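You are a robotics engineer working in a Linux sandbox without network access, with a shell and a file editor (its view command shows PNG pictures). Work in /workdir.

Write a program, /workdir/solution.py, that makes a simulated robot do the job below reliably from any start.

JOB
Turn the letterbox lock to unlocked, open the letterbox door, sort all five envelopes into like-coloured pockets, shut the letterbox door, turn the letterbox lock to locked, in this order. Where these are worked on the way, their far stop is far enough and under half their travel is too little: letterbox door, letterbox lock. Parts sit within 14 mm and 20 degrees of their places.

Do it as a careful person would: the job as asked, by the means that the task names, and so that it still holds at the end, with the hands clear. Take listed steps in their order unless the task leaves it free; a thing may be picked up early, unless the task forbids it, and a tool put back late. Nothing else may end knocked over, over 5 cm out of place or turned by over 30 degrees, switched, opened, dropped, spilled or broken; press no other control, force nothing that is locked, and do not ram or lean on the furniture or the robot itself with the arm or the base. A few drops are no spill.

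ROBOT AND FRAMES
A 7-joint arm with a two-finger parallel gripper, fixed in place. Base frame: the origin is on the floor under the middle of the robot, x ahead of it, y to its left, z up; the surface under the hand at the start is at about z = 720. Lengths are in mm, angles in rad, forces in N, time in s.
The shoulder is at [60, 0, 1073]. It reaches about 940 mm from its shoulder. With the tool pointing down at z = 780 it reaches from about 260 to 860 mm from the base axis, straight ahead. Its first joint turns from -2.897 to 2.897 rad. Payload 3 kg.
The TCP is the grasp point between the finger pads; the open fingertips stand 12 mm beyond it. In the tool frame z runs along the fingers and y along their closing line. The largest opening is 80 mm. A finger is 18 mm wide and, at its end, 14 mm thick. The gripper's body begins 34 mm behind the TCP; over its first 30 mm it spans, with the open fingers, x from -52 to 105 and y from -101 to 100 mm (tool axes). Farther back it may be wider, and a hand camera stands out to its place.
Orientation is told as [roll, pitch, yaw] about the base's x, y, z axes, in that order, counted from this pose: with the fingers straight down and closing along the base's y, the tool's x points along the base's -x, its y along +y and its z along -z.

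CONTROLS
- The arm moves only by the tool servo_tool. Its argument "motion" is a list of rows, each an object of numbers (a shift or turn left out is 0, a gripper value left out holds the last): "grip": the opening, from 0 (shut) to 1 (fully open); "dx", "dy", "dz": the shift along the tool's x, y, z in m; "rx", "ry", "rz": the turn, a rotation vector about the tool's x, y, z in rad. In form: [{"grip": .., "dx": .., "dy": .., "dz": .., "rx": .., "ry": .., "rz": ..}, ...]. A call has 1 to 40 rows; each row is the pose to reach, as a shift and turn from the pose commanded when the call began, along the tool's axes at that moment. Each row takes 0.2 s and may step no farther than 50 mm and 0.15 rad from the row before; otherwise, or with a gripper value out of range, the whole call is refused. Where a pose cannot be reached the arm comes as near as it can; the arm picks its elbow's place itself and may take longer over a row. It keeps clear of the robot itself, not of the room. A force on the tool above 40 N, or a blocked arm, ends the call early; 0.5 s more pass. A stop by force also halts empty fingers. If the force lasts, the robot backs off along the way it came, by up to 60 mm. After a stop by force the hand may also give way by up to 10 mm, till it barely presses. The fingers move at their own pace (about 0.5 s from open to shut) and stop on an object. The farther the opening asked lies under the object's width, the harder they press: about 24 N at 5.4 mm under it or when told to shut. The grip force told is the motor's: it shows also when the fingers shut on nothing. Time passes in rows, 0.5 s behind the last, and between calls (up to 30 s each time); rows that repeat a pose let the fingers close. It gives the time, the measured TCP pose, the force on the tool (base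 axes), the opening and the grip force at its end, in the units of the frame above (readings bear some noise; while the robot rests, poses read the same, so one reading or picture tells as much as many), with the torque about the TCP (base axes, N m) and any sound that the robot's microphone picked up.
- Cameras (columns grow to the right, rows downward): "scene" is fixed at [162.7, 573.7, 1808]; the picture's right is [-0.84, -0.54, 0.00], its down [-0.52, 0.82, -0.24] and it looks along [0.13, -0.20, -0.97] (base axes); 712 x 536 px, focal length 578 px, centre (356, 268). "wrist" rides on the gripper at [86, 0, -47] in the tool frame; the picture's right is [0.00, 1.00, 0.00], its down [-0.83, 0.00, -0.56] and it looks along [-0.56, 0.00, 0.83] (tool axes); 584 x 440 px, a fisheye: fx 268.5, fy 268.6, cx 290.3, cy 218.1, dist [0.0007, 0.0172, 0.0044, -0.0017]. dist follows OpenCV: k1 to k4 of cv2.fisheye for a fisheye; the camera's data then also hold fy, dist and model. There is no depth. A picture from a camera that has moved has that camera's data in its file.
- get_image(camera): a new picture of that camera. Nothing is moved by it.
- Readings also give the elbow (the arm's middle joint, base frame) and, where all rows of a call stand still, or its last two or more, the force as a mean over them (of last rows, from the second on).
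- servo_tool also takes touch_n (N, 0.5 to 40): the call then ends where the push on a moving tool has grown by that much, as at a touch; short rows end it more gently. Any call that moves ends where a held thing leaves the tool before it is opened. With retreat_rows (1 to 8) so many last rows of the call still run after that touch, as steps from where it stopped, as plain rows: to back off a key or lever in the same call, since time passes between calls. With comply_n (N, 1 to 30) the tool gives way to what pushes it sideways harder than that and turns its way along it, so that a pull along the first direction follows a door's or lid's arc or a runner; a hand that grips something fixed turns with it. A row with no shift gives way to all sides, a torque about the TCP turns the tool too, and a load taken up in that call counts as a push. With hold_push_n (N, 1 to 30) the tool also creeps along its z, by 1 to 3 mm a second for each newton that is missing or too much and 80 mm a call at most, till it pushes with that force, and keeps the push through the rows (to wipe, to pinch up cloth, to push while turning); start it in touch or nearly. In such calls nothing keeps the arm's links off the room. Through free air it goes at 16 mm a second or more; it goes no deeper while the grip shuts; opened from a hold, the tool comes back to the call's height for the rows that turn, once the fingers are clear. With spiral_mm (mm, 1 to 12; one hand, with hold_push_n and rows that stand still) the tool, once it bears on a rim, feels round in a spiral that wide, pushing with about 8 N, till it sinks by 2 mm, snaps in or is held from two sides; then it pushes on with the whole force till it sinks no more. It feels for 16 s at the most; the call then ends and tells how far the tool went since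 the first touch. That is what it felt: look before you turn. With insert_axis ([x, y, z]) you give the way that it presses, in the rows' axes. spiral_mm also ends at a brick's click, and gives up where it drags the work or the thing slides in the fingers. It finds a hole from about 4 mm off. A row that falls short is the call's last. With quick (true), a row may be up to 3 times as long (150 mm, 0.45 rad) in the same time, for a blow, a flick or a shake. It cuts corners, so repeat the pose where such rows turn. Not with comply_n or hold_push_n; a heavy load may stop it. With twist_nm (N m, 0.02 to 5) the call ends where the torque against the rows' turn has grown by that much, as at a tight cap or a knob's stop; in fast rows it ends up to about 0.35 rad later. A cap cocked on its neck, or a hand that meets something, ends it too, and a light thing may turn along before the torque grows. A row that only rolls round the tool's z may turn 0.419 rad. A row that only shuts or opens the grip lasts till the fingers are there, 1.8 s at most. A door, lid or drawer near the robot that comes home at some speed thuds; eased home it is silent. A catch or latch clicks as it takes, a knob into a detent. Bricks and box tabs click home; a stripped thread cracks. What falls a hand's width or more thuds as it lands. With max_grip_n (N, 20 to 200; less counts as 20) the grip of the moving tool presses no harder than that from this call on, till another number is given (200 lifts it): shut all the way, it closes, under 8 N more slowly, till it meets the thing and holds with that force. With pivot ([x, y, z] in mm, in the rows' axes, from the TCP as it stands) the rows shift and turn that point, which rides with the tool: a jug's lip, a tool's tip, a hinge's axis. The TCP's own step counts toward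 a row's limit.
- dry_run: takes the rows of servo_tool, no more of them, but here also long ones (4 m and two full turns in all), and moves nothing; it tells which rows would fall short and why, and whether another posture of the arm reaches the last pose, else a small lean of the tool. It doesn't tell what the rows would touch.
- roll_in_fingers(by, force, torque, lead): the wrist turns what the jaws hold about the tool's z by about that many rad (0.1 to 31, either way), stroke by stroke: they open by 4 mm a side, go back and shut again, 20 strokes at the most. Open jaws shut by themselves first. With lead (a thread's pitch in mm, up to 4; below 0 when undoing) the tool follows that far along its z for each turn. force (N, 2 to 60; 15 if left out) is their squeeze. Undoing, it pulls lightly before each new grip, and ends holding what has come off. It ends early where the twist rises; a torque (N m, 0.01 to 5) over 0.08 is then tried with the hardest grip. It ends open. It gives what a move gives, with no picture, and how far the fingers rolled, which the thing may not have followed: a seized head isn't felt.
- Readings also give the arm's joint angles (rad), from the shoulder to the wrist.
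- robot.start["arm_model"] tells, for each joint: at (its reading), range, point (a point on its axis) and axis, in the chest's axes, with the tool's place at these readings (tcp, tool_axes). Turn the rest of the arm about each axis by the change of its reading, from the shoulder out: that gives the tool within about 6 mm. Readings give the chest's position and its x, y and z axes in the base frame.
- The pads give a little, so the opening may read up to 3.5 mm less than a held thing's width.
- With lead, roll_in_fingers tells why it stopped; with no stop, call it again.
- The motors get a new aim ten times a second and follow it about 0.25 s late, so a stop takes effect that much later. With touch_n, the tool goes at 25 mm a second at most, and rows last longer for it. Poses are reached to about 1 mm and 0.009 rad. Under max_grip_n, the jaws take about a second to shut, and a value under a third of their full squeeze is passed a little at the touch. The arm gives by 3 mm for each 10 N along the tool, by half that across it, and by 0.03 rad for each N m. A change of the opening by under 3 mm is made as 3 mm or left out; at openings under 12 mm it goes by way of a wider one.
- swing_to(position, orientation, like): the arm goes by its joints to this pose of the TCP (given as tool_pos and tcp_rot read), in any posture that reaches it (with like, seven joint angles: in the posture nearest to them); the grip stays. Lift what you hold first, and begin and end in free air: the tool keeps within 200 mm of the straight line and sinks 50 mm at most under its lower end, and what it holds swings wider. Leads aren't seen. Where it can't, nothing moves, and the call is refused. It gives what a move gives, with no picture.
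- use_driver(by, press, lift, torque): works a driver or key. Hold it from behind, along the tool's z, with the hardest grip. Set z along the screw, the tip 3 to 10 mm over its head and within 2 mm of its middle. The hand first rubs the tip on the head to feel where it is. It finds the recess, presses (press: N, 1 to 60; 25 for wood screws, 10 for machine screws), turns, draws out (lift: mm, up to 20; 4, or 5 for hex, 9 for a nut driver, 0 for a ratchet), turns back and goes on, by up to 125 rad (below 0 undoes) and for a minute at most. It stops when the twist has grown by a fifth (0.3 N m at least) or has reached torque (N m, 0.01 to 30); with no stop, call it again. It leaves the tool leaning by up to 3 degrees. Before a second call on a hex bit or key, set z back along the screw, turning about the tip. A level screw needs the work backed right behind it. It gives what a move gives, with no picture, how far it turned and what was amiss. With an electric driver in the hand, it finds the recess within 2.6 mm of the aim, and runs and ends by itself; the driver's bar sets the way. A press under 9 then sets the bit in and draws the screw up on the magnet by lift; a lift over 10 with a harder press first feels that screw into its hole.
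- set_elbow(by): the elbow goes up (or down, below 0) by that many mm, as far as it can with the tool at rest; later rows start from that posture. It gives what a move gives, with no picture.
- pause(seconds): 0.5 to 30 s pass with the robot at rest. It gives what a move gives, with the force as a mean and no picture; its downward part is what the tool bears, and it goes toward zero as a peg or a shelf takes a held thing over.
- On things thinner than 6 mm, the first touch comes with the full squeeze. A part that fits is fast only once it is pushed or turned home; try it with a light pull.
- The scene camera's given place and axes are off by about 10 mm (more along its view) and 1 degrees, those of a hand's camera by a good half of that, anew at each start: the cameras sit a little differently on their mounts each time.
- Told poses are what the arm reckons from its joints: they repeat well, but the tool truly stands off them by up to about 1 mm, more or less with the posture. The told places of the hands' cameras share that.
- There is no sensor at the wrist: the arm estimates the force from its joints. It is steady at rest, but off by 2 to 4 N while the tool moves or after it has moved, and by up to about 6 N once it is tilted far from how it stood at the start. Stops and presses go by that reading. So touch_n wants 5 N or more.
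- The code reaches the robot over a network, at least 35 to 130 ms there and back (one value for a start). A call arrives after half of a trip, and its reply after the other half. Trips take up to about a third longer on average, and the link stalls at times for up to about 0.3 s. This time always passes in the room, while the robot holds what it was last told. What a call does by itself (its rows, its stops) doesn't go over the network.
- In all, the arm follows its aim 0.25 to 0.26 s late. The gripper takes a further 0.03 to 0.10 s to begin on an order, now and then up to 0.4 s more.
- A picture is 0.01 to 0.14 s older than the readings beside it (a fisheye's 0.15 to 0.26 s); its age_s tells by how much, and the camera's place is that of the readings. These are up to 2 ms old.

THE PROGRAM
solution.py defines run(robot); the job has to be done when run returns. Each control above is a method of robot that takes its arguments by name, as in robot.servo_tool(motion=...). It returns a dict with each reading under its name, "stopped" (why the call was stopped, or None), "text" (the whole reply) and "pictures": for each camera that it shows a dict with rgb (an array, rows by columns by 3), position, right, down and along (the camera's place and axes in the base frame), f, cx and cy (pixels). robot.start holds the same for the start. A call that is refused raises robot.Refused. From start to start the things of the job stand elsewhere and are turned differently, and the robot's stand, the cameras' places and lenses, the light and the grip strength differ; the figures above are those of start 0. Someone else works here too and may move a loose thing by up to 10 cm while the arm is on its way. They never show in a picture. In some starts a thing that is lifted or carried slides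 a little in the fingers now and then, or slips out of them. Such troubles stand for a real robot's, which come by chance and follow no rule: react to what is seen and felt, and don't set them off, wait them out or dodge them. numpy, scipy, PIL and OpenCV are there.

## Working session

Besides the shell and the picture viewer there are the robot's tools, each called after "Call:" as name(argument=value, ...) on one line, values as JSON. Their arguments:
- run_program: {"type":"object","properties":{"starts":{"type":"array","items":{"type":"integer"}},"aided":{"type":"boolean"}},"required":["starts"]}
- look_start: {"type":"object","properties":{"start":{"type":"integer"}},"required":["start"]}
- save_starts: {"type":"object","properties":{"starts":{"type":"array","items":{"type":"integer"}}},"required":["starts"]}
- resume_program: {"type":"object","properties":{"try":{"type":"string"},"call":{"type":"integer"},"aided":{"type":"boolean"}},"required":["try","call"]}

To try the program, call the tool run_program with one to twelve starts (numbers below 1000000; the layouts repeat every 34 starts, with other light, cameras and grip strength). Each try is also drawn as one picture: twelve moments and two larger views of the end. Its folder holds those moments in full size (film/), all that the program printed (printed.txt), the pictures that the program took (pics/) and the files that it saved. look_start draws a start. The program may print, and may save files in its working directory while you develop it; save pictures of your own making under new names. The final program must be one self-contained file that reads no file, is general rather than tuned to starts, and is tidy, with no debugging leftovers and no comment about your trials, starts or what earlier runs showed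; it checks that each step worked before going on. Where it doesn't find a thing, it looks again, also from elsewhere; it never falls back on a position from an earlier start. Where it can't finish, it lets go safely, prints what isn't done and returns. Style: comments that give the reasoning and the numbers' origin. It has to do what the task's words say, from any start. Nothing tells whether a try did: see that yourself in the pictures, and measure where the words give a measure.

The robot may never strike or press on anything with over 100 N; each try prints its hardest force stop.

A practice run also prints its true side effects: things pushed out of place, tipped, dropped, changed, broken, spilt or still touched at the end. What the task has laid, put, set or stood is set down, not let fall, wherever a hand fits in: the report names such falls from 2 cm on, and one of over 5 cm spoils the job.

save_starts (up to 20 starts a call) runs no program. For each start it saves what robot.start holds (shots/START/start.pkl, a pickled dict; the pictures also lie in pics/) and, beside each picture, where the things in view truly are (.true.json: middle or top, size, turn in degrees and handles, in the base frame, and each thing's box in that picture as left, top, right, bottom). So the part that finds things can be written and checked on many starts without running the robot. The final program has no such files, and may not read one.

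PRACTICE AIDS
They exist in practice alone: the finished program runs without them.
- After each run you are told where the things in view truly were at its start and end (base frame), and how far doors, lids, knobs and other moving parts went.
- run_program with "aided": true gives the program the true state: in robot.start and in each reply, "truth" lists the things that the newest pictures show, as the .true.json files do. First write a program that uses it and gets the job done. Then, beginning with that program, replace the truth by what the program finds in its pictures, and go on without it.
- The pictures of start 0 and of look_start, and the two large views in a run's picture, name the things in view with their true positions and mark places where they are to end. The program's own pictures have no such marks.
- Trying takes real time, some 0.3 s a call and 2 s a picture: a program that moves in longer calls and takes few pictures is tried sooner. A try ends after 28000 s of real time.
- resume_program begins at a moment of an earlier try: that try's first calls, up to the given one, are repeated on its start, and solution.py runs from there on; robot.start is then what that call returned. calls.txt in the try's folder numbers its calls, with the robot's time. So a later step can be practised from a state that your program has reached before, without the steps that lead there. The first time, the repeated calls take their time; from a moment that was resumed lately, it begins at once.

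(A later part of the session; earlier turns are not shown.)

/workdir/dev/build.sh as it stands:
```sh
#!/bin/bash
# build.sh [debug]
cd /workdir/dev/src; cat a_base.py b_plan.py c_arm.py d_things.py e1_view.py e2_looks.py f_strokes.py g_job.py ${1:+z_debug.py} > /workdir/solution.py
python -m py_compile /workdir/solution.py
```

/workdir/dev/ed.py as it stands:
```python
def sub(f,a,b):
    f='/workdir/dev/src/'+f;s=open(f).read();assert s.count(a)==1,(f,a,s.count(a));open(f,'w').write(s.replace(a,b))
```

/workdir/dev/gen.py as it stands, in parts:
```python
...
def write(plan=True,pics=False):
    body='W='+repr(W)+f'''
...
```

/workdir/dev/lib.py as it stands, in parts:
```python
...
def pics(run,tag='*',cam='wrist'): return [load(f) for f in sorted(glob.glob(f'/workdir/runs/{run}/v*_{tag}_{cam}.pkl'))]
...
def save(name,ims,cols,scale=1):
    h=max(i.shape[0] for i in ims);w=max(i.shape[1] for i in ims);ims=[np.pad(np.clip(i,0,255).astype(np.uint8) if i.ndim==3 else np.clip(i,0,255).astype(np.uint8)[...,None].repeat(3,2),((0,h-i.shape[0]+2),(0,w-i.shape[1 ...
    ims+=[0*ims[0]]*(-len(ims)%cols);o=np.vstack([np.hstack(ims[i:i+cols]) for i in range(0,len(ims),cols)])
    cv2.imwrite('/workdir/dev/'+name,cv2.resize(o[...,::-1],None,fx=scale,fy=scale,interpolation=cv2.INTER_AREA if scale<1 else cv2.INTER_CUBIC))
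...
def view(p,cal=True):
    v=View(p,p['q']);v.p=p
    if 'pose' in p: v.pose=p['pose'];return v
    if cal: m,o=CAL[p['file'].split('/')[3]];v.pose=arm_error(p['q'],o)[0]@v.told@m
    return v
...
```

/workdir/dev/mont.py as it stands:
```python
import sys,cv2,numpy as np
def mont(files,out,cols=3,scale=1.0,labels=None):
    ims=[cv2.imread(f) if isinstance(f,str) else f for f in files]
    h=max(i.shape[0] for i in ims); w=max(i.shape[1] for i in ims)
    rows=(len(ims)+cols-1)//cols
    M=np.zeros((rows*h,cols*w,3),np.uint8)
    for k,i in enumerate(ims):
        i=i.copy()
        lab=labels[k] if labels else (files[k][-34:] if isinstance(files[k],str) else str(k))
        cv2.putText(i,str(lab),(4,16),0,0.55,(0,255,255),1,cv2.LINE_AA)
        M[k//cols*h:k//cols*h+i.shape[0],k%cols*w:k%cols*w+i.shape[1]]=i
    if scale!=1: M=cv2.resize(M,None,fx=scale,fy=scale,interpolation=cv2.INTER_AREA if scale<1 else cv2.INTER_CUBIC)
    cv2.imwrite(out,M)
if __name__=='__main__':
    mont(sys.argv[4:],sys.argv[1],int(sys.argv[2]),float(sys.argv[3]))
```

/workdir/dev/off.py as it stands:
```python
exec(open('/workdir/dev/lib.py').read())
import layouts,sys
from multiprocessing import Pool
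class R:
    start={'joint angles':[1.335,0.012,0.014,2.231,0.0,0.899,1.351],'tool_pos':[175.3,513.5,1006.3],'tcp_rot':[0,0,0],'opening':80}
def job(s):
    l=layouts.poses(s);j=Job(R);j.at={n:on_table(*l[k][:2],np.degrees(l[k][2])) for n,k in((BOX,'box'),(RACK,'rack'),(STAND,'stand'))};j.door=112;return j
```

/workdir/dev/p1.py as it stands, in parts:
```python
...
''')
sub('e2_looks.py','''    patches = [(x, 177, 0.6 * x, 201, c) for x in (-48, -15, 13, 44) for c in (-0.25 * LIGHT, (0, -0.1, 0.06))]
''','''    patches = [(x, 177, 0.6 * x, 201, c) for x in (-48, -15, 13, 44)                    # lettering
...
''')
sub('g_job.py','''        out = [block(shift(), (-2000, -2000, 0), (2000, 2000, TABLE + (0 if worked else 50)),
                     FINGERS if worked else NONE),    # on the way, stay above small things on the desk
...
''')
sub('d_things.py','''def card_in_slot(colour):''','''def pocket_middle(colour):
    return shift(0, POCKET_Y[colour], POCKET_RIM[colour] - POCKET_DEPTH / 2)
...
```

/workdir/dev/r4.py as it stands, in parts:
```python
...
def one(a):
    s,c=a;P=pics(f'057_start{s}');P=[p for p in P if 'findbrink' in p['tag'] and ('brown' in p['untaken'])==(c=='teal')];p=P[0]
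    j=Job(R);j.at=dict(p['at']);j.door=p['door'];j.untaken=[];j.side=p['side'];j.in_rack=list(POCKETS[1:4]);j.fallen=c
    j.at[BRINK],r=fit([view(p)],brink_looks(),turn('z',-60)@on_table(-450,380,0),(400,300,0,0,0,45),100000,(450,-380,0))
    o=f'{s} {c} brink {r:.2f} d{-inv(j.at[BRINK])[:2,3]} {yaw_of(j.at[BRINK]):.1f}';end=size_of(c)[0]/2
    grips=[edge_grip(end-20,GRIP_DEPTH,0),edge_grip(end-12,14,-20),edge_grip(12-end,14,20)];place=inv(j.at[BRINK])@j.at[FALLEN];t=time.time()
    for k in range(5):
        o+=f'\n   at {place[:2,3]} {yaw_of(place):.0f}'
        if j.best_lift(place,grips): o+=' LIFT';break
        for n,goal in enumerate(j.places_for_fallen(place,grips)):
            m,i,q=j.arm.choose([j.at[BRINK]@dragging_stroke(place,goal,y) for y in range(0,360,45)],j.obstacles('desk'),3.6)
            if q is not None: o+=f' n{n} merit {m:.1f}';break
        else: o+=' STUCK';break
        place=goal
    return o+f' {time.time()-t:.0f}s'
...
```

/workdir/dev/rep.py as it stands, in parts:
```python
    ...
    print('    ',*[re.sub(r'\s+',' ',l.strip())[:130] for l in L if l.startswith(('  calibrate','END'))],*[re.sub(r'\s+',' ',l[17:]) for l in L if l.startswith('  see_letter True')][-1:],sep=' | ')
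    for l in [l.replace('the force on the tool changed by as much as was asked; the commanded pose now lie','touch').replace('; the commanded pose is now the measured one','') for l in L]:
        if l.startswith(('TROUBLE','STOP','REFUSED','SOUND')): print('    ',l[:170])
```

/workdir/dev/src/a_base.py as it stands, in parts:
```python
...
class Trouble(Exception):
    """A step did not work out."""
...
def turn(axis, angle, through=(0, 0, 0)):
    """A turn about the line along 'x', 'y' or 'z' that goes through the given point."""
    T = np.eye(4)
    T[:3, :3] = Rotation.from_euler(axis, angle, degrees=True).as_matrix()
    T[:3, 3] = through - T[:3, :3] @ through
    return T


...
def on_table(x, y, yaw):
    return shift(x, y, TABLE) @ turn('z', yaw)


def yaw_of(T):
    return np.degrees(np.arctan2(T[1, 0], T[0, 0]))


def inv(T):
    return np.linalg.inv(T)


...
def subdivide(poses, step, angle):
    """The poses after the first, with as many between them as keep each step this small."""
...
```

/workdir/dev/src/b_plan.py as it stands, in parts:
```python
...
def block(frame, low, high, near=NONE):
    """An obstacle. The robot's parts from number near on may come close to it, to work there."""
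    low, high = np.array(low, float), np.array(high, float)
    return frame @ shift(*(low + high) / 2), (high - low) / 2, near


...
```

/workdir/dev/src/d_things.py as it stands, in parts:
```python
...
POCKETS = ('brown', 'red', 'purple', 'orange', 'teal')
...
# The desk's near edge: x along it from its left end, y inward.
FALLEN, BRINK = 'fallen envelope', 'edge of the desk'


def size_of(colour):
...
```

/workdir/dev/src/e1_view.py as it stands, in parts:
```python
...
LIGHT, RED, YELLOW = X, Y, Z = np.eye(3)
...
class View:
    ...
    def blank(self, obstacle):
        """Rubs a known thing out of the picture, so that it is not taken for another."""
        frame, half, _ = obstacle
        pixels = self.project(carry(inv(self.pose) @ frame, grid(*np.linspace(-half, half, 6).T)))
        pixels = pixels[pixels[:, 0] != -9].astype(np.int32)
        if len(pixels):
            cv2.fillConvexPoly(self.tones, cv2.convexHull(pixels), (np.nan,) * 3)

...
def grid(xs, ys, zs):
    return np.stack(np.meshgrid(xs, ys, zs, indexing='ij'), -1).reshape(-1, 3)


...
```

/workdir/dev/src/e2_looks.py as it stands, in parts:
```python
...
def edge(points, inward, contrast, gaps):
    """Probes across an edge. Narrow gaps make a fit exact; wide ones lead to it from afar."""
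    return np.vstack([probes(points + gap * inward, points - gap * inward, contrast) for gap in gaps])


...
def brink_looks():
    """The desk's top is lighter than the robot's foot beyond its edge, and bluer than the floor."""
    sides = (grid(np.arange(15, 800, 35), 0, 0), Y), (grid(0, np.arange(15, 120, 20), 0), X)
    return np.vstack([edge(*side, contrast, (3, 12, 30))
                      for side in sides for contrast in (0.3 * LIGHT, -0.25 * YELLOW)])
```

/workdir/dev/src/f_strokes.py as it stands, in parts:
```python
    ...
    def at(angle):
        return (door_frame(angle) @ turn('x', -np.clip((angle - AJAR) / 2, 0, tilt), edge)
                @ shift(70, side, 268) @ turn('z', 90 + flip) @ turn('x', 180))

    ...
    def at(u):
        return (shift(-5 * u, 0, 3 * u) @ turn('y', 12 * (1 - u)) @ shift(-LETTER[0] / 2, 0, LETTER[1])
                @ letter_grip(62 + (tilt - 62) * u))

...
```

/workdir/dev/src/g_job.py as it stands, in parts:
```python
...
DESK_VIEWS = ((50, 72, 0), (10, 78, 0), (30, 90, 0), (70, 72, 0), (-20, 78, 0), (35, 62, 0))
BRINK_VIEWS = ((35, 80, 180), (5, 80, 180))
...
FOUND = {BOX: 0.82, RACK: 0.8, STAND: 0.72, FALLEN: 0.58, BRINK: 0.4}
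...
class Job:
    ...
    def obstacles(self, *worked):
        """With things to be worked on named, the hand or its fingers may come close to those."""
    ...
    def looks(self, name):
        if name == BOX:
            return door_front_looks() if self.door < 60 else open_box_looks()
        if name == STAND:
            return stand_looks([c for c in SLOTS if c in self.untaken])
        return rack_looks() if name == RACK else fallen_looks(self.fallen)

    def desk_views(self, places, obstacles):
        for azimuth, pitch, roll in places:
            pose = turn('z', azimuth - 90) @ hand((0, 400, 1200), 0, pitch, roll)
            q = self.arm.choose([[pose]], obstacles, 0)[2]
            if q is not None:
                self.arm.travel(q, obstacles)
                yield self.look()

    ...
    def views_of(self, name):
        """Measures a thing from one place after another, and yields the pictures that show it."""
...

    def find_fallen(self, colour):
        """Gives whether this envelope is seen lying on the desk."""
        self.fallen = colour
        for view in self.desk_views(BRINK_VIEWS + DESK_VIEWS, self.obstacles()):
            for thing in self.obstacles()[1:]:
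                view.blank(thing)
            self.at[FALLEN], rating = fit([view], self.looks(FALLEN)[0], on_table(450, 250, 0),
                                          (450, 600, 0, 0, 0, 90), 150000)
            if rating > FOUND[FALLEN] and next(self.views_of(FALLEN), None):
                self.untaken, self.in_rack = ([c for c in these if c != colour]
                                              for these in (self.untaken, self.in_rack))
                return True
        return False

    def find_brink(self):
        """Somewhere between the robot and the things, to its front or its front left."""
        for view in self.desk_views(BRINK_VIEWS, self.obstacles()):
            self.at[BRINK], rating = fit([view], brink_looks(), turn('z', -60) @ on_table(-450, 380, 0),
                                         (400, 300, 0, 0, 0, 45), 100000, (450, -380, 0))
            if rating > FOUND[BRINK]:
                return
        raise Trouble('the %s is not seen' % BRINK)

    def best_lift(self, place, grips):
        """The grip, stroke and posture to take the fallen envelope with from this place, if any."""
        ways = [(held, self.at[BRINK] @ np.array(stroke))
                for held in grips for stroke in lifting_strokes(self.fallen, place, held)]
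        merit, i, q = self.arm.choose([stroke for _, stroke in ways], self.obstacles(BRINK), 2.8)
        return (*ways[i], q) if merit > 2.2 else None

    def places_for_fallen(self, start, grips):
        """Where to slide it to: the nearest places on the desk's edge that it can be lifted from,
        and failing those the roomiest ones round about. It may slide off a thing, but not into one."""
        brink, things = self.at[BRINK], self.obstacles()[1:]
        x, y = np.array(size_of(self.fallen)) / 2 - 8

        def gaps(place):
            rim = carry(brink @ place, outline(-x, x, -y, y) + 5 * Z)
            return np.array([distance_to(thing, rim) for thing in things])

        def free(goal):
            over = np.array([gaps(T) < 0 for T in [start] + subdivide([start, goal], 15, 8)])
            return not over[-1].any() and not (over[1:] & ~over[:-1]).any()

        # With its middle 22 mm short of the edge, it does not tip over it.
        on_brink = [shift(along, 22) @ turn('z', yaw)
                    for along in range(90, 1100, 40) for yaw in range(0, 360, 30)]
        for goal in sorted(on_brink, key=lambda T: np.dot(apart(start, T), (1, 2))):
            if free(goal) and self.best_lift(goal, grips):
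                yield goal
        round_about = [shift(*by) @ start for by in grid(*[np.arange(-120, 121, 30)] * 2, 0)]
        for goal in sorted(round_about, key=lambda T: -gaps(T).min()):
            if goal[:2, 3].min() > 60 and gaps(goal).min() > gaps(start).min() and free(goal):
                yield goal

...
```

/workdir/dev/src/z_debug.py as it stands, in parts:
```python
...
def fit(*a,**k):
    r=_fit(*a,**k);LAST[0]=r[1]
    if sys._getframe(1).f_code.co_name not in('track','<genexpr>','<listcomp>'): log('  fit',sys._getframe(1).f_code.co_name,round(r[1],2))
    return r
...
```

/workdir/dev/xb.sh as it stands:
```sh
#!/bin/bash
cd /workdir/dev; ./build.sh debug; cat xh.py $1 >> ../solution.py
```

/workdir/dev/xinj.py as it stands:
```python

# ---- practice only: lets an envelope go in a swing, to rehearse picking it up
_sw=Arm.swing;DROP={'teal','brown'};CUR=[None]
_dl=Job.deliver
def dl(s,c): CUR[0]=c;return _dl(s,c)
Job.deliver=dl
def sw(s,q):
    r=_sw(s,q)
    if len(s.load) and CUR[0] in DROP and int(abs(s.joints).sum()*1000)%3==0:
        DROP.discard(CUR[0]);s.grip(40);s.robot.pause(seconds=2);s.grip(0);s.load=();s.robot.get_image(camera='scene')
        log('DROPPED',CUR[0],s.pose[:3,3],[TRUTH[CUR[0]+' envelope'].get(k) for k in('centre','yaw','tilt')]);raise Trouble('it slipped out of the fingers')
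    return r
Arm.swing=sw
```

View /workdir/dev/m1.png

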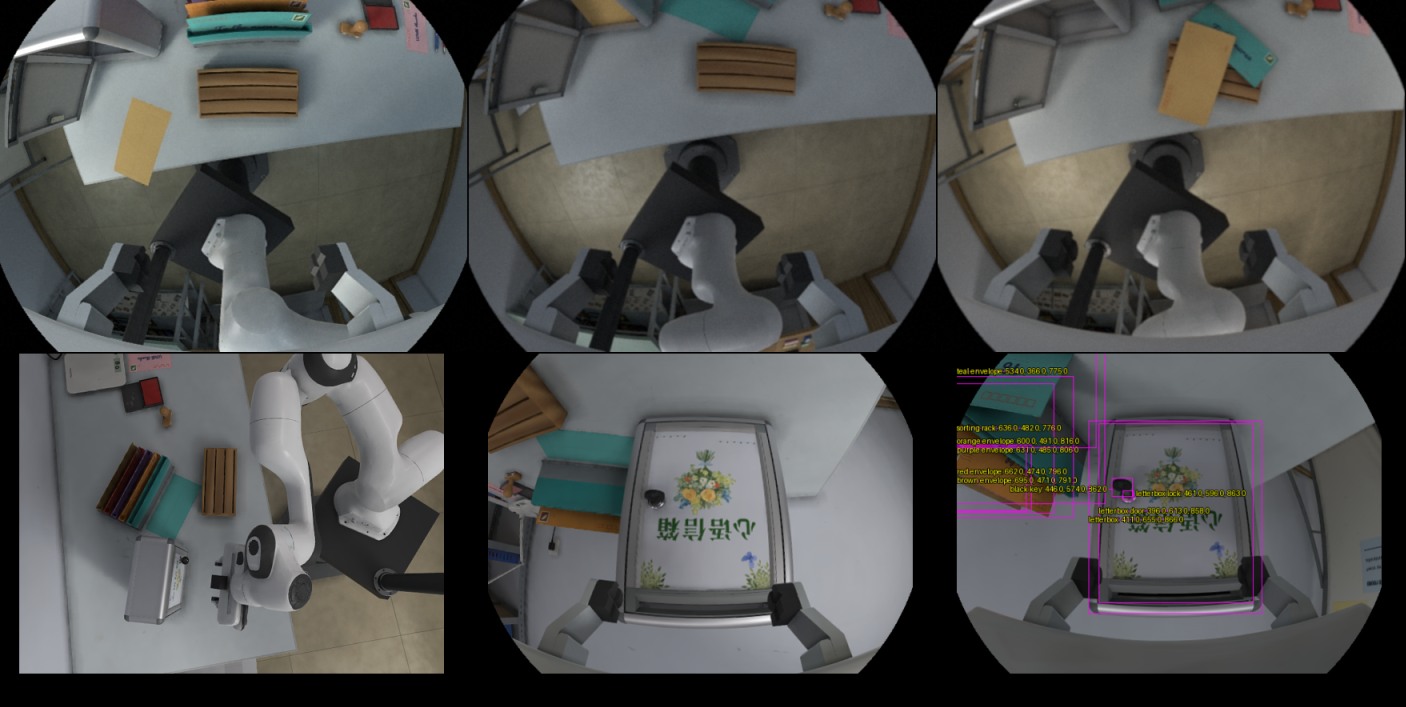

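```bash
cd /workdir/dev; grep -H 'see_key out' ../runs/0[45]*/log.txt | grep -v 'out 0.0' | cut -c9-80; grep -l 'see_key out' ../runs/0[45]*/log.txt | wc -l; tail -22 ../runs/058_start56/log.txt | cut -c1-150
PYTHONPATH=. python - <<'E'
from ed import sub
sub('g_job.py','''        for view in self.desk_views(BRINK_VIEWS, self.obstacles()):
''','''        for view in self.desk_views(BRINK_VIEWS, self.obstacles()):
            view.blank(block(self.at[FALLEN], (-125, -70, 0), (125, 70, 2)))
''')
sub('g_job.py','''        brink, things = self.at[BRINK], self.obstacles()[1:]
''','''        brink = self.at[BRINK]
        things = self.obstacles()[1:] + [block(brink, *ODDMENTS)]
''')
sub('d_things.py','''FALLEN, BRINK = 'fallen envelope', 'edge of the desk'
''','''FALLEN, BRINK = 'fallen envelope', 'edge of the desk'
ODDMENTS = (830, 250, 0), (2000, 2000, 60)    # the part of the desk with the stamp, ink pad and scale
''')
E
sed -i "s/057_start/058_start/; s/^for o in Pool.*/for o in Pool(2).map(one,((41,'brown'),(54,'teal'),(54,'brown'),(47,'teal'),(47,'brown'),(56,'brown'))): print(o)/; s/j.at\[BRINK\],r=fit(\[view(p)\]/v=view(p);v.blank(block(j.at[FALLEN],(-125,-70,0),(125,70,2)));j.at[BRINK],r=fit([v]/" r4.py; OMP_NUM_THREADS=1 python r4.py
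```

```text
058_start56/log.txt:  see_key out 8.0 key 0.0
49
  measure letterbox q0.81 moved 1.5 err[-1.2 -2.6  0.5] 0.9 door 112.0
  enter swing_door 0
look v63_swingdoor-locate-viewsof t820 op80.0 box[411.0, 652.0, 866.0] -21.0 0 door 0.1 lock 87.3
  measure letterbox q0.80 moved 3.7 err[ 0.2 -1.  -1.7] -0.6 door 0.0
  swing_door t820 op80.0 box[411.0, 652.0, 866.0] -21.0 0 door 0.1 lock 87.3
look v64_setlock-locate-viewsof t824 op80.0 box[411.0, 652.0, 866.0] -21.0 0 door 0.1 lock 87.3
  measure letterbox q0.81 moved 0.4 err[-0.  -1.1 -1.5] -0.6 door 0.0
  enter set_lock 3
look v65_setlock-seekey t838 op80.0 box[411.0, 652.0, 866.0] -21.0 0 door 0.1 lock 87.3
  measure letterbox q0.76 moved 1.2 err[-1.  -1.1 -1.4] -0.3 door 0.0
  fit see_key 0.87
  fit see_key 0.27
  see_key out 0.0 key 89.6
  work_key t861 op24.0 box[411.0, 655.0, 866.0] -21.0 0 door 0.1 lock 1.9
look v66_setlock-seekey t864 op80.0 box[411.0, 655.0, 866.0] -21.0 0 door 0.1 lock 1.9
  measure letterbox q0.50 moved 3.2 err[-0.4 -0.8 -1.6] -0.2 door 0.0
  fit see_key 0.86
  fit see_key 0.89
  see_key out 8.0 key 0.0
look v67_setlock-locate-viewsof t874 op80.0 box[411.0, 655.0, 866.0] -21.0 0 door 0.1 lock 1.9
  measure letterbox q0.80 moved 1.5 err[-0.3 -1.4 -0.6] 0.1 door 0.0
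END t874 op80.0 box[411.0, 655.0, 866.0] -21.0 0 door 0.1 lock 1.9 cpu 95
41 brown brink 0.65 d[-450.4  282.6] -44.7
   at [257.3  87.7] 56 n0 merit 3.8
   at [250.  22.] 90 LIFT 4s
54 teal brink 0.65 d[-551.1  332.3] -45.4
   at [740.  371.5] 111 n1 merit 3.4
   at [710.  461.5] 111 STUCK 13s
54 brown brink 0.62 d[-66.5 331.9] -45.3
   at [-218.9   72.2] 51 STUCK 7s
47 teal brink 0.69 d[-399.8  331.8] -45.3
   at [529.5 326.8] -35 STUCK 3s
47 brown brink 0.67 d[-401.1  331.8] -45.3
   at [769.2 185.8] 72 n0 merit 3.6
   at [770.  22.] 60 LIFT 1s
56 brown brink 0.85 d[-500.5  376.8] -45.0
   at [970.1 190. ] 29 n0 merit 4.2
   at [970.  22.] 30 LIFT 1s
```

```bash
cd /workdir/dev; PYTHONPATH=. python - <<'E'
from ed import sub
sub('e2_looks.py','''    sides = (grid(np.arange(15, 800, 35), 0, 0), Y), (grid(0, np.arange(15, 120, 20), 0), X)
    return np.vstack([edge(*side, contrast, (3, 12, 30))
                      for side in sides for contrast in (0.3 * LIGHT, -0.25 * YELLOW)])
''','''    front, left = grid(np.arange(15, 800, 35), 0, 0), grid(0, np.arange(15, 120, 20), 0)
    return np.vstack([edge(spots, inward, contrast, gaps) for contrast in (0.3 * LIGHT, -0.25 * YELLOW)
                      for spots, inward, gaps in ((front, Y, (3, 12, 30)), (left, X, (4, 20, 60, 130)))])
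''')
s=open('src/g_job.py').read()
a=s.index('    def find_fallen(self');b=s.index('    def best_lift(self')
s=s[:a]+'''    def bare_views(self, places, *known):
        """Pictures of the desk without the things whose places are known."""
        for view in self.desk_views(places, self.obstacles()):
            for thing in (*self.obstacles()[1:], *known):
                view.blank(thing)
            yield view

    def find_fallen(self, colour):
        """Gives whether this envelope is seen lying on the desk, from afar and then from near by."""
        self.fallen = colour
        for view in self.bare_views(BRINK_VIEWS + DESK_VIEWS):
            self.at[FALLEN], rating = fit([view], self.looks(FALLEN)[0], on_table(450, 250, 0),
                                          (450, 600, 0, 0, 0, 90), 150000)
            if rating > FOUND[FALLEN] and next(self.views_of(FALLEN), None):
                self.untaken = [c for c in self.untaken if c != colour]
                self.in_rack = [c for c in self.in_rack if c != colour]
                return True
        return False

    def find_brink(self):
        """It runs between the robot and the things, and is searched for by turning it about the base."""
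        for view in self.bare_views(BRINK_VIEWS, block(self.at[FALLEN], (-125, -70, 0), (125, 70, 2))):
            self.at[BRINK], rating = fit([view], brink_looks(), turn('z', -60) @ on_table(-450, 380, 0),
                                         (300, 300, 0, 0, 0, 45), 100000, (450, -380, 0))
            if rating > FOUND[BRINK]:
                return
        raise Trouble('the %s is not seen' % BRINK)

'''+s[b:]
open('src/g_job.py','w').write(s)
E
cat > r5.py <<'E'
exec(open('off.py').read())
def one(r):
    o=r
    for p in [p for p in pics(r) if 'findbrink' in p['tag']][::2][:4]:
        j=Job(R);j.at=dict(p['at']);j.door=p['door'];j.untaken=[];j.side=p['side'];j.in_rack=list(POCKETS[1:4]);v=view(p)
        for t in j.obstacles()[1:]+[block(j.at[FALLEN],(-125,-70,0),(125,70,2))]: v.blank(t)
        T,q=fit([v],brink_looks(),turn('z',-60)@on_table(-450,380,0),(300,300,0,0,0,45),100000,(450,-380,0));o+=f' | {q:.2f} {-inv(T)[:2,3]} {yaw_of(T):.1f}'
    return o
for o in Pool(2).map(one,[d.split('/')[-1] for d in sorted(glob.glob('/workdir/runs/05[78]*'))]): print(o)
E
OMP_NUM_THREADS=1 python r5.py
```

```text
057_start54 | 0.67 [-545.4  335.3] -45.0 | 0.67 [-547.1  335.1] -45.2
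057_start56 | 0.73 [-505.5  378.3] -44.9 | 0.73 [-501.2  378.2] -45.0
057_start57
057_start60
057_start62 | 0.65 [-406.9  331.8] -45.3 | 0.71 [-405.7  332.7] -45.3 | 0.69 [-404.9  332.4] -45.2 | 0.64 [-403.1  331.5] -45.3
057_start66 | 0.81 [-546.   278.2] -89.8 | 0.82 [-547.9  277.9] -89.8
058_start41 | 0.67 [-452.   281.2] -45.0 | 0.67 [-452.4  282.1] -44.7
058_start47 | 0.71 [-399.9  331.8] -45.3 | 0.71 [-407.4  331.4] -45.4
058_start54 | 0.67 [-550.9  332.4] -45.4
058_start56 | 0.86 [-498.4  376.8] -44.9 | 0.86 [-500.4  376.9] -44.9
058_start60
058_start62 | 0.71 [-401.1  333.3] -45.3
```

```bash
cd /workdir/dev; sed -i 's/\[::2\]\[:4\]/[1::2][:3]/' r5.py; OMP_NUM_THREADS=1 python r5.py | grep '|'; sed -i "s/DROP={'teal','brown'}/DROP={'brown'}/; s/%3==0/%5==0/" xinj.py; ./xb.sh xinj.py
```

```text
057_start54 | 0.68 [-548.2  334.6] -45.0
057_start56 | 0.73 [-504.1  378.4] -44.9
057_start62 | 0.69 [-406.2  331.6] -45.1 | 0.64 [-405.8  332.3] -45.4 | 0.71 [-403.1  331.9] -45.3
057_start66 | 0.82 [-546.   278.5] -89.8 | 0.79 [-548.1  278.1] -89.9
058_start41 | 0.67 [-453.6  281.4] -44.8
058_start47 | 0.71 [-401.7  331.8] -45.3 | 0.69 [-401.7  331.7] -45.3
058_start54 | 0.61 [-553.8  332.2] -45.4
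058_start56 | 0.86 [-497.8  377.3] -44.9 | 0.86 [-499.6  377. ] -45.0
058_start62 | 0.71 [-404.8  334.1] -45.3
```

Call:
run_program(starts=[41,43,45,49,51,53,59,63], aided=true)

```text
start 41: the program ran to its end; ended at 862 s after 521 calls; force stops 0; side effects: none; picture: runs/059_start41/film.png
truly, at the start (base frame, mm): letterbox door middle [310.0, 549.0, 858.0], turned to 0.0 degrees (shut 0.0, open 112.0); sorting rack middle [563.0, 358.0, 776.0], turned 130.0 degrees; brown envelope middle [358.0, 570.0, 832.0], turned -147.0 degrees; red envelope middle [413.0, 240.0, 781.0], turned -54.0 degrees; purple envelope middle [361.0, 202.0, 781.0], turned -54.0 degrees; orange envelope middle [439.0, 259.0, 781.0], turned -54.0 degrees; teal envelope middle [387.0, 221.0, 781.0], turned -54.0 degrees; black key middle [334.0, 495.0, 863.0], turned 33.0 degrees; letterbox middle [348.0, 573.0, 866.0], turned -57.0 degrees; letter stand middle [397.0, 229.0, 738.0], turned -54.0 degrees
truly, at the end (base frame, mm): letterbox lock middle [349.0, 499.0, 863.0], turned to 2.5 degrees (shut 0.0, open 90.0); letterbox door middle [309.0, 553.0, 858.0], turned to 0.1 degrees (shut 0.0, open 112.0); sorting rack middle [563.0, 358.0, 776.0], turned 130.0 degrees; brown envelope middle [684.0, 421.0, 725.0], turned 129.0 degrees; red envelope middle [580.0, 379.0, 796.0], turned 130.0 degrees; purple envelope middle [559.0, 354.0, 806.0], turned 130.0 degrees; orange envelope middle [531.0, 337.0, 816.0], turned -50.0 degrees; teal envelope middle [511.0, 311.0, 826.0], turned 130.0 degrees; black key middle [332.0, 498.0, 863.0], turned 31.0 degrees; letterbox middle [347.0, 575.0, 866.0], turned -59.0 degrees; letter stand middle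 [397.0, 229.0, 738.0], turned -54.0 degrees
truly, parts that move: letterbox door turns from 0 (shut) to 112 (open) degrees: 0 at the start, 0 to 112 on the way, 0.1 at the end; letterbox lock turns from 0 (shut) to 90 (open) degrees: 0 at the start, 0 to 87.3 on the way, 2.5 at the end
Not done: sort the brown envelope (it was lost on the way).

start 43: the program ran to its end; ended at 855 s after 484 calls; force stops 0; side effects: none; picture: runs/059_start43/film.png
truly, at the start (base frame, mm): letterbox lock middle [454.0, 592.0, 863.0], turned to 0.0 degrees (shut 0.0, open 90.0); letterbox door middle [390.0, 614.0, 858.0], turned to 0.0 degrees (shut 0.0, open 112.0); sorting rack middle [686.0, 497.0, 776.0], turned 120.0 degrees; red envelope middle [480.0, 265.0, 781.0], turned -71.0 degrees; purple envelope middle [419.0, 244.0, 781.0], turned -71.0 degrees; orange envelope middle [510.0, 275.0, 781.0], turned -71.0 degrees; teal envelope middle [449.0, 254.0, 781.0], turned -71.0 degrees; letter stand middle [461.0, 258.0, 738.0], turned -71.0 degrees; black key middle [440.0, 581.0, 863.0], turned 65.0 degrees; letterbox middle [409.0, 654.0, 866.0], turned -25.0 degrees
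truly, at the end (base frame, mm): letterbox lock middle [461.0, 597.0, 863.0], turned to 2.3 degrees (shut 0.0, open 90.0); letterbox door middle [397.0, 615.0, 858.0], turned to 0.0 degrees (shut 0.0, open 112.0); sorting rack middle [686.0, 497.0, 776.0], turned 120.0 degrees; brown envelope middle [728.0, 520.0, 791.0], turned 120.0 degrees; red envelope middle [701.0, 505.0, 796.0], turned 120.0 degrees; purple envelope middle [676.0, 485.0, 806.0], turned 120.0 degrees; orange envelope middle [647.0, 471.0, 816.0], turned 120.0 degrees; teal envelope middle [618.0, 457.0, 826.0], turned 120.0 degrees; black key middle [448.0, 585.0, 863.0], turned 68.0 degrees; letterbox middle [413.0, 657.0, 866.0], turned -22.0 degrees; letter stand middle [463.0, 259.0, 738.0], turned -70.0 degrees
truly, parts that move: letterbox lock turns from 0 (shut) to 90 (open) degrees: 0 at the start, 0 to 87.8 on the way, 2.3 at the end; letterbox door turns from 0 (shut) to 112 (open) degrees: 0 at the start, 0 to 112 on the way, 0 at the end; cabinet door turns from 0 (shut) to 115 (open) degrees: 0 at the start, 0 to 0 on the way, 0 at the end; letter scale tare button slides from 0 (shut) to 2 (open) mm: -0 at the start, -0 to -0 on the way, -0 at the end

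start 45: the program ran to its end; ended at 716 s after 409 calls; force stops 0; side effects: none; picture: runs/059_start45/film.png
truly, at the start (base frame, mm): letterbox door middle [342.0, 545.0, 858.0], turned to 0.0 degrees (shut 0.0, open 112.0); sorting rack middle [598.0, 373.0, 776.0], turned -122.0 degrees; brown envelope middle [367.0, 591.0, 832.0], turned -110.0 degrees; red envelope middle [482.0, 171.0, 781.0], turned -56.0 degrees; purple envelope middle [429.0, 135.0, 781.0], turned -56.0 degrees; orange envelope middle [509.0, 189.0, 781.0], turned -56.0 degrees; teal envelope middle [456.0, 153.0, 781.0], turned -56.0 degrees; black key middle [394.0, 516.0, 863.0], turned 70.0 degrees; letterbox middle [357.0, 586.0, 866.0], turned -20.0 degrees
truly, at the end (base frame, mm): letterbox lock middle [409.0, 532.0, 863.0], turned to 1.8 degrees (shut 0.0, open 90.0); letterbox door middle [343.0, 547.0, 858.0], turned to 0.0 degrees (shut 0.0, open 112.0); sorting rack middle [598.0, 373.0, 776.0], turned -122.0 degrees; brown envelope middle [405.0, 264.0, 756.0], turned -29.0 degrees; red envelope middle [575.0, 385.0, 797.0], turned -122.0 degrees; purple envelope middle [602.0, 368.0, 806.0], turned -122.0 degrees; orange envelope middle [630.0, 353.0, 816.0], turned -122.0 degrees; teal envelope middle [657.0, 336.0, 826.0], turned -122.0 degrees; black key middle [396.0, 519.0, 863.0], turned 71.0 degrees; letterbox middle [358.0, 589.0, 866.0], turned -19.0 degrees; letter stand middle [465.0, 160.0, 738.0], turned -56.0 degrees
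truly, parts that move: letterbox door turns from 0 (shut) to 112 (open) degrees: 0 at the start, 0 to 112 on the way, 0 at the end; letterbox lock turns from 0 (shut) to 90 (open) degrees: 0 at the start, 0 to 88 on the way, 1.8 at the end
Not done: sort the brown envelope (it has fallen where it can not be slid to the edge of the desk).

start 49: the program ran to its end; ended at 787 s after 460 calls; force stops 0; side effects: none; picture: runs/059_start49/film.png
truly, at the start (base frame, mm): letterbox lock middle [431.0, 505.0, 863.0], turned to 0.0 degrees (shut 0.0, open 90.0); letterbox door middle [370.0, 532.0, 858.0], turned to 0.0 degrees (shut 0.0, open 112.0); sorting rack middle [666.0, 364.0, 776.0], turned -142.0 degrees; red envelope middle [466.0, 203.0, 781.0], turned -25.0 degrees; purple envelope middle [440.0, 144.0, 781.0], turned -25.0 degrees; orange envelope middle [480.0, 232.0, 781.0], turned -25.0 degrees; teal envelope middle [453.0, 173.0, 781.0], turned -25.0 degrees; black key middle [416.0, 495.0, 863.0], turned 60.0 degrees; letter stand middle [458.0, 185.0, 738.0], turned -25.0 degrees; letterbox middle [392.0, 571.0, 866.0], turned -30.0 degrees
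truly, at the end (base frame, mm): letterbox lock middle [435.0, 507.0, 863.0], turned to 1.6 degrees (shut 0.0, open 90.0); letterbox door middle [373.0, 534.0, 858.0], turned to 0.0 degrees (shut 0.0, open 112.0); sorting rack middle [666.0, 364.0, 776.0], turned -142.0 degrees; brown envelope middle [630.0, 411.0, 791.0], turned -142.0 degrees; red envelope middle [645.0, 381.0, 796.0], turned -142.0 degrees; purple envelope middle [671.0, 360.0, 806.0], turned -142.0 degrees; orange envelope middle [689.0, 334.0, 816.0], turned -142.0 degrees; teal envelope middle [711.0, 310.0, 826.0], turned -142.0 degrees; black key middle [420.0, 497.0, 863.0], turned 61.0 degrees; letterbox middle [395.0, 572.0, 866.0], turned -29.0 degrees; letter stand middle [457.0, 183.0, 738.0], turned -25.0 degrees
truly, parts that move: letterbox lock turns from 0 (shut) to 90 (open) degrees: 0 at the start, 0 to 88.8 on the way, 1.6 at the end; letterbox door turns from 0 (shut) to 112 (open) degrees: 0 at the start, 0 to 112 on the way, 0 at the end

start 51: the program ran to its end; ended at 721 s after 429 calls; force stops 0; side effects: none; picture: runs/059_start51/film.png
truly, at the start (base frame, mm): letterbox door middle [358.0, 677.0, 858.0], turned to 0.0 degrees (shut 0.0, open 112.0); sorting rack middle [622.0, 440.0, 776.0], turned -62.0 degrees; red envelope middle [470.0, 266.0, 781.0], turned -13.0 degrees; purple envelope middle [455.0, 203.0, 781.0], turned -13.0 degrees; orange envelope middle [477.0, 297.0, 781.0], turned -13.0 degrees; teal envelope middle [462.0, 235.0, 781.0], turned -13.0 degrees; black key middle [375.0, 620.0, 863.0], turned 25.0 degrees; letterbox middle [398.0, 696.0, 866.0], turned -65.0 degrees; letter stand middle [465.0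, 247.0, 738.0], turned -13.0 degrees
truly, at the end (base frame, mm): letterbox lock middle [395.0, 623.0, 863.0], turned to 2.4 degrees (shut 0.0, open 90.0); letterbox door middle [360.0, 680.0, 858.0], turned to 0.1 degrees (shut 0.0, open 112.0); sorting rack middle [622.0, 440.0, 776.0], turned -62.0 degrees; brown envelope middle [556.0, 205.0, 756.0], turned -128.0 degrees; red envelope middle [598.0, 427.0, 797.0], turned -62.0 degrees; purple envelope middle [626.0, 444.0, 807.0], turned -62.0 degrees; orange envelope middle [654.0, 459.0, 817.0], turned -62.0 degrees; teal envelope middle [682.0, 475.0, 827.0], turned -62.0 degrees; black key middle [377.0, 623.0, 863.0], turned 26.0 degrees; letterbox middle [400.0, 699.0, 866.0], turned -65.0 degrees
truly, parts that move: letterbox door turns from 0 (shut) to 112 (open) degrees: 0 at the start, 0 to 112 on the way, 0.1 at the end; letterbox lock turns from 0 (shut) to 90 (open) degrees: 0 at the start, 0 to 87.7 on the way, 2.4 at the end
Not done: sort the brown envelope (it has fallen where it can not be slid to the edge of the desk).

start 53: the program ran to its end; ended at 769 s after 435 calls; force stops 0; side effects: none; picture: runs/059_start53/film.png
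truly, at the start (base frame, mm): letterbox door middle [413.0, 677.0, 858.0], turned to 0.0 degrees (shut 0.0, open 112.0); sorting rack middle [670.0, 478.0, 776.0], turned -38.0 degrees; red envelope middle [623.0, 244.0, 781.0], turned -51.0 degrees; purple envelope middle [573.0, 204.0, 781.0], turned -51.0 degrees; orange envelope middle [648.0, 263.0, 781.0], turned -51.0 degrees; teal envelope middle [598.0, 224.0, 781.0], turned -51.0 degrees; black key middle [432.0, 620.0, 863.0], turned 27.0 degrees
truly, at the end (base frame, mm): letterbox lock middle [447.0, 625.0, 863.0], turned to 2.4 degrees (shut 0.0, open 90.0); letterbox door middle [411.0, 682.0, 858.0], turned to 0.0 degrees (shut 0.0, open 112.0); sorting rack middle [670.0, 478.0, 776.0], turned -38.0 degrees; brown envelope middle [633.0, 431.0, 791.0], turned 142.0 degrees; red envelope middle [655.0, 455.0, 796.0], turned -38.0 degrees; purple envelope middle [673.0, 482.0, 806.0], turned -38.0 degrees; orange envelope middle [695.0, 506.0, 816.0], turned -38.0 degrees; teal envelope middle [712.0, 533.0, 826.0], turned -38.0 degrees; black key middle [429.0, 625.0, 863.0], turned 26.0 degrees; letterbox middle [451.0, 702.0, 866.0], turned -64.0 degrees
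truly, parts that move: letterbox door turns from 0 (shut) to 112 (open) degrees: 0 at the start, 0 to 110.7 on the way, 0 at the end; letterbox lock turns from 0 (shut) to 90 (open) degrees: 0 at the start, 0 to 87.5 on the way, 2.4 at the end

start 59: the program ran to its end; ended at 770 s after 440 calls; force stops 0; side effects: none; picture: runs/059_start59/film.png
truly, at the start (base frame, mm): letterbox lock middle [527.0, 535.0, 863.0], turned to 0.0 degrees (shut 0.0, open 90.0); letterbox door middle [466.0, 564.0, 858.0], turned to 0.0 degrees (shut 0.0, open 112.0); sorting rack middle [679.0, 372.0, 776.0], turned -166.0 degrees; red envelope middle [536.0, 158.0, 781.0], turned -56.0 degrees; purple envelope middle [483.0, 123.0, 781.0], turned -56.0 degrees; orange envelope middle [562.0, 176.0, 781.0], turned -56.0 degrees; teal envelope middle [509.0, 141.0, 781.0], turned -56.0 degrees; letter stand middle [520.0, 148.0, 738.0], turned -56.0 degrees; rubber stamp middle [778.0, 121.0, 759.0], turned -57.0 degrees
truly, at the end (base frame, mm): letterbox lock middle [524.0, 553.0, 863.0], turned to 0.8 degrees (shut 0.0, open 90.0); letterbox door middle [464.0, 583.0, 858.0], turned to 0.0 degrees (shut 0.0, open 112.0); sorting rack middle [679.0, 372.0, 776.0], turned -166.0 degrees; brown envelope middle [483.0, 258.0, 756.0], turned -38.0 degrees; red envelope middle [669.0, 388.0, 796.0], turned -166.0 degrees; purple envelope middle [678.0, 357.0, 806.0], turned -166.0 degrees; orange envelope middle [691.0, 327.0, 816.0], turned -166.0 degrees; teal envelope middle [698.0, 296.0, 826.0], turned -166.0 degrees; black key middle [509.0, 544.0, 863.0], turned 57.0 degrees; letterbox middle [488.0, 620.0, 866.0], turned -32.0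 degrees; letter stand middle [519.0, 147.0, 738.0], turned -56.0 degrees
truly, parts that move: letterbox lock turns from 0 (shut) to 90 (open) degrees: 0 at the start, 0 to 89.2 on the way, 0.8 at the end; letterbox door turns from 0 (shut) to 112 (open) degrees: 0 at the start, 0 to 112 on the way, 0 at the end
Not done: sort the brown envelope (it has fallen where it can not be slid to the edge of the desk).

start 63: the program ran to its end; ended at 837 s after 460 calls; force stops 0; side effects: none; picture: runs/059_start63/film.png
truly, at the start (base frame, mm): letterbox door middle [364.0, 655.0, 858.0], turned to 0.0 degrees (shut 0.0, open 112.0); sorting rack middle [643.0, 489.0, 776.0], turned 10.0 degrees; red envelope middle [401.0, 387.0, 781.0], turned -54.0 degrees; purple envelope middle [349.0, 349.0, 781.0], turned -54.0 degrees; orange envelope middle [427.0, 406.0, 781.0], turned -54.0 degrees; teal envelope middle [375.0, 368.0, 781.0], turned -54.0 degrees; black key middle [373.0, 596.0, 863.0], turned 17.0 degrees
truly, at the end (base frame, mm): letterbox lock middle [393.0, 595.0, 863.0], turned to 0.8 degrees (shut 0.0, open 90.0); letterbox door middle [366.0, 656.0, 858.0], turned to 0.0 degrees (shut 0.0, open 112.0); sorting rack middle [643.0, 489.0, 776.0], turned 10.0 degrees; brown envelope middle [654.0, 430.0, 791.0], turned 10.0 degrees; red envelope middle [647.0, 463.0, 796.0], turned 10.0 degrees; purple envelope middle [640.0, 494.0, 806.0], turned 10.0 degrees; orange envelope middle [641.0, 526.0, 816.0], turned 10.0 degrees; teal envelope middle [630.0, 557.0, 826.0], turned 10.0 degrees; black key middle [376.0, 598.0, 863.0], turned 18.0 degrees; letterbox middle [409.0, 670.0, 866.0], turned -72.0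 degrees; letter stand middle [388.0, 377.0, 738.0], turned -53.0 degrees
truly, parts that move: letterbox door turns from 0 (shut) to 112 (open) degrees: 0 at the start, 0 to 112 on the way, 0 at the end; letterbox lock turns from 0 (shut) to 90 (open) degrees: 0 at the start, 0 to 89.4 on the way, 0.8 at the end; letter scale tare button slides from 0 (shut) to 2 (open) mm: -0 at the start, -0 to -0 on the way, -0 at the end
```

```bash
cd /workdir/dev; f(){ echo $1; sed -n "/DROPPED $2/,/swing_door/p" ../runs/059_start$1/log.txt | grep -E 'DROPPED|drag|pick_up|STOP|TROUBLE|find_fallen [TF]' | grep -v -E '^look|slipped' | sed 's/stopped in row [0-9]*: the force on the tool changed by as much as was asked; the commanded pose now lie/touch/; s/; the commanded pose is now the measured one//; s/fallen envelope//' | cut -c1-120 | head -$3; }; for s in 43 49 53 63; do f $s brown 8; done; f 41 brown 4; python - <<'E'
exec(open('lib.py').read())
ims=[[p for p in pics(f'059_start{s}') if 'findfallen' in p['tag']][k]['rgb'] for s,k in((41,2),(45,1),(51,1),(59,1))]
save('m1.png',ims,4,.7)
E
```

```text
43
DROPPED brown [ 407.3  387.7 1077.9] [[266.0, 421.0, 720.0], 43.0, 180]
  find_fallen True err[-1.  0.  0.] -0.6 [[266.0, 421.0, 720.0], 43.0, 180]
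STOP pick_up.drag.move.f touch [1.1, -0.4, 0.1] [280.7, 433.6, 732.9]
  drag from [390.2 104. ] 88 to [370.1  25.7] 91
  pick_up held [103.   0. -14.] op 0.3
49
DROPPED brown [ 575.    67.7 1038.2] [[474.0, 69.0, 746.0], 135.0, 16]
  find_fallen True err[-1.2  0.7  0. ] -177.8 [[474.0, 69.0, 746.0], 135.0, 16]
STOP pick_up.drag.move.f touch [0.7, -0.7, 0.9] [494.2, 73.6, 763.9]
  drag from [687.  107.2] 3 to [707.9  51.5] 18
STOP pick_up.drag.move.f touch [-0.1, 1.2, 0.9] [466.2, 24.4, 733.3]
  drag from [707.9  51.5] 18 to [727.1  22.3] 28
  pick_up held [ 95.   0. -24.] op 0.3
STOP dl.deliver.place.move.f touch [-0.1, 0.9, -0.6] [551.1, 356.2, 831.0]
53
DROPPED brown [ 234.4  540.  1055.6] [[203.0, 548.0, 720.0], 14.0, 180]
  find_fallen True err[1.8 0.8 0. ] -0.6 [[203.0, 548.0, 720.0], 14.0, 180]
STOP pick_up.drag.move.f touch [0.7, -1.1, 1.1] [224.0, 554.4, 733.1]
  drag from [208.   99.3] 59 to [211.4  23.6] 89
  pick_up held [103.   0. -14.] op 0.6
63
DROPPED brown [ 195.8  543.4 1014.5] [[190.0, 540.0, 720.0], 3.0, 180]
  find_fallen True err[-0.1 -1.7  0. ] 0.3 [[190.0, 540.0, 720.0], 3.0, 180]
  drag from [302.9 137.1] 48 to [290.9  22.8] 89
  pick_up held [103.   0. -14.] op 0.4
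41
DROPPED brown [ 695.5  337.4 1012.4] [[684.0, 421.0, 725.0], 129.0, 176]
  find_fallen False err[-306.5   93.2    0. ] -162.9 [[684.0, 421.0, 725.0], 129.0, 176]
TROUBLE  sort it was lost on the way 0.52
  find_fallen False err[-310.6  100.2    0. ] -161.2 [[684.0, 421.0, 725.0], 129.0, 176]
```

View /workdir/dev/m1.png

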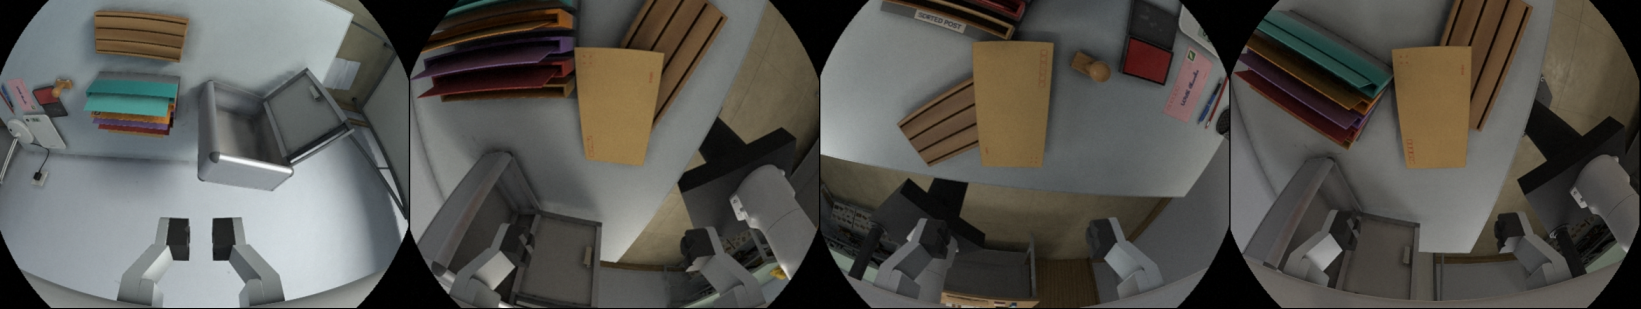

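```bash
cd /workdir/dev; grep -h DROPPED ../runs/059_start{45,51,59}/log.txt; grep -h 'find_fallen True' ../runs/059_start{45,51,59}/log.txt | awk 'NR%3==1'; PYTHONPATH=. python - <<'E'
from ed import sub
sub('g_job.py','''            over = np.array([gaps(T) < 0 for T in [start] + subdivide([start, goal], 15, 8)])
            return not over[-1].any() and not (over[1:] & ~over[:-1]).any()
''','''            over = np.array([(gaps(T) < 0).sum(1) for T in [start] + subdivide([start, goal], 15, 8)])
            return not over[-1].any() and (over <= np.minimum.accumulate(over) * 1.3).all()
''')
E
sed -i "s/058_start/059_start/; s/^for o in Pool.*/for o in Pool(2).map(one,((45,'brown'),(51,'brown'),(59,'brown'),(49,'brown'))): print(o)/" r4.py
sed -i "s/t=time.time()$/t=time.time();rim=carry(j.at[FALLEN],outline(-107,107,-52,52)+5*Z);o+=str([(i,int((distance_to(b,rim)<0).sum())) for i,b in enumerate(j.obstacles()) if i and distance_to(b,rim).min()<0])/" r4.py;  OMP_NUM_THREADS=1 python r4.py
```

```text
DROPPED brown [ 334.2  253.4 1039. ] [[405.0, 264.0, 756.0], -29.0, 15]
DROPPED brown [ 594.4  322.6 1006. ] [[556.0, 205.0, 756.0], -128.0, 0]
DROPPED brown [ 386.3  243.4 1038.3] [[483.0, 258.0, 756.0], -38.0, 1]
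  find_fallen True err[-0.4  2.8  0. ] 2.3 [[405.0, 264.0, 756.0], -29.0, 15]
  find_fallen True err[15.7 -8.1  0. ] -179.7 [[556.0, 205.0, 756.0], -128.0, 0]
  find_fallen True err[-25.1   6.6   0. ] 0.6 [[483.0, 258.0, 756.0], -38.0, 1]
45 brown brink 0.67 d[-500.7  282.6] -45.2[(3, 8)]
   at [597.7 193.3] 19 STUCK 64s
51 brown brink 0.79 d[-499.   328.9] -44.6[(3, 5)]
   at [744.4 191. ] 97 STUCK 9s
59 brown brink 0.81 d[-404.3  328.3] -45.1[(3, 7)]
   at [537.  199.3] 8 n1 merit 1.6
   at [450.  22.] -90 LIFT 10s
49 brown brink 0.70 d[-404.2  279.5] -45.7[(3, 8)]
   at [687.2 107.2] 3 n0 merit 2.8
   at [730.  22.] 30 LIFT 3s
```

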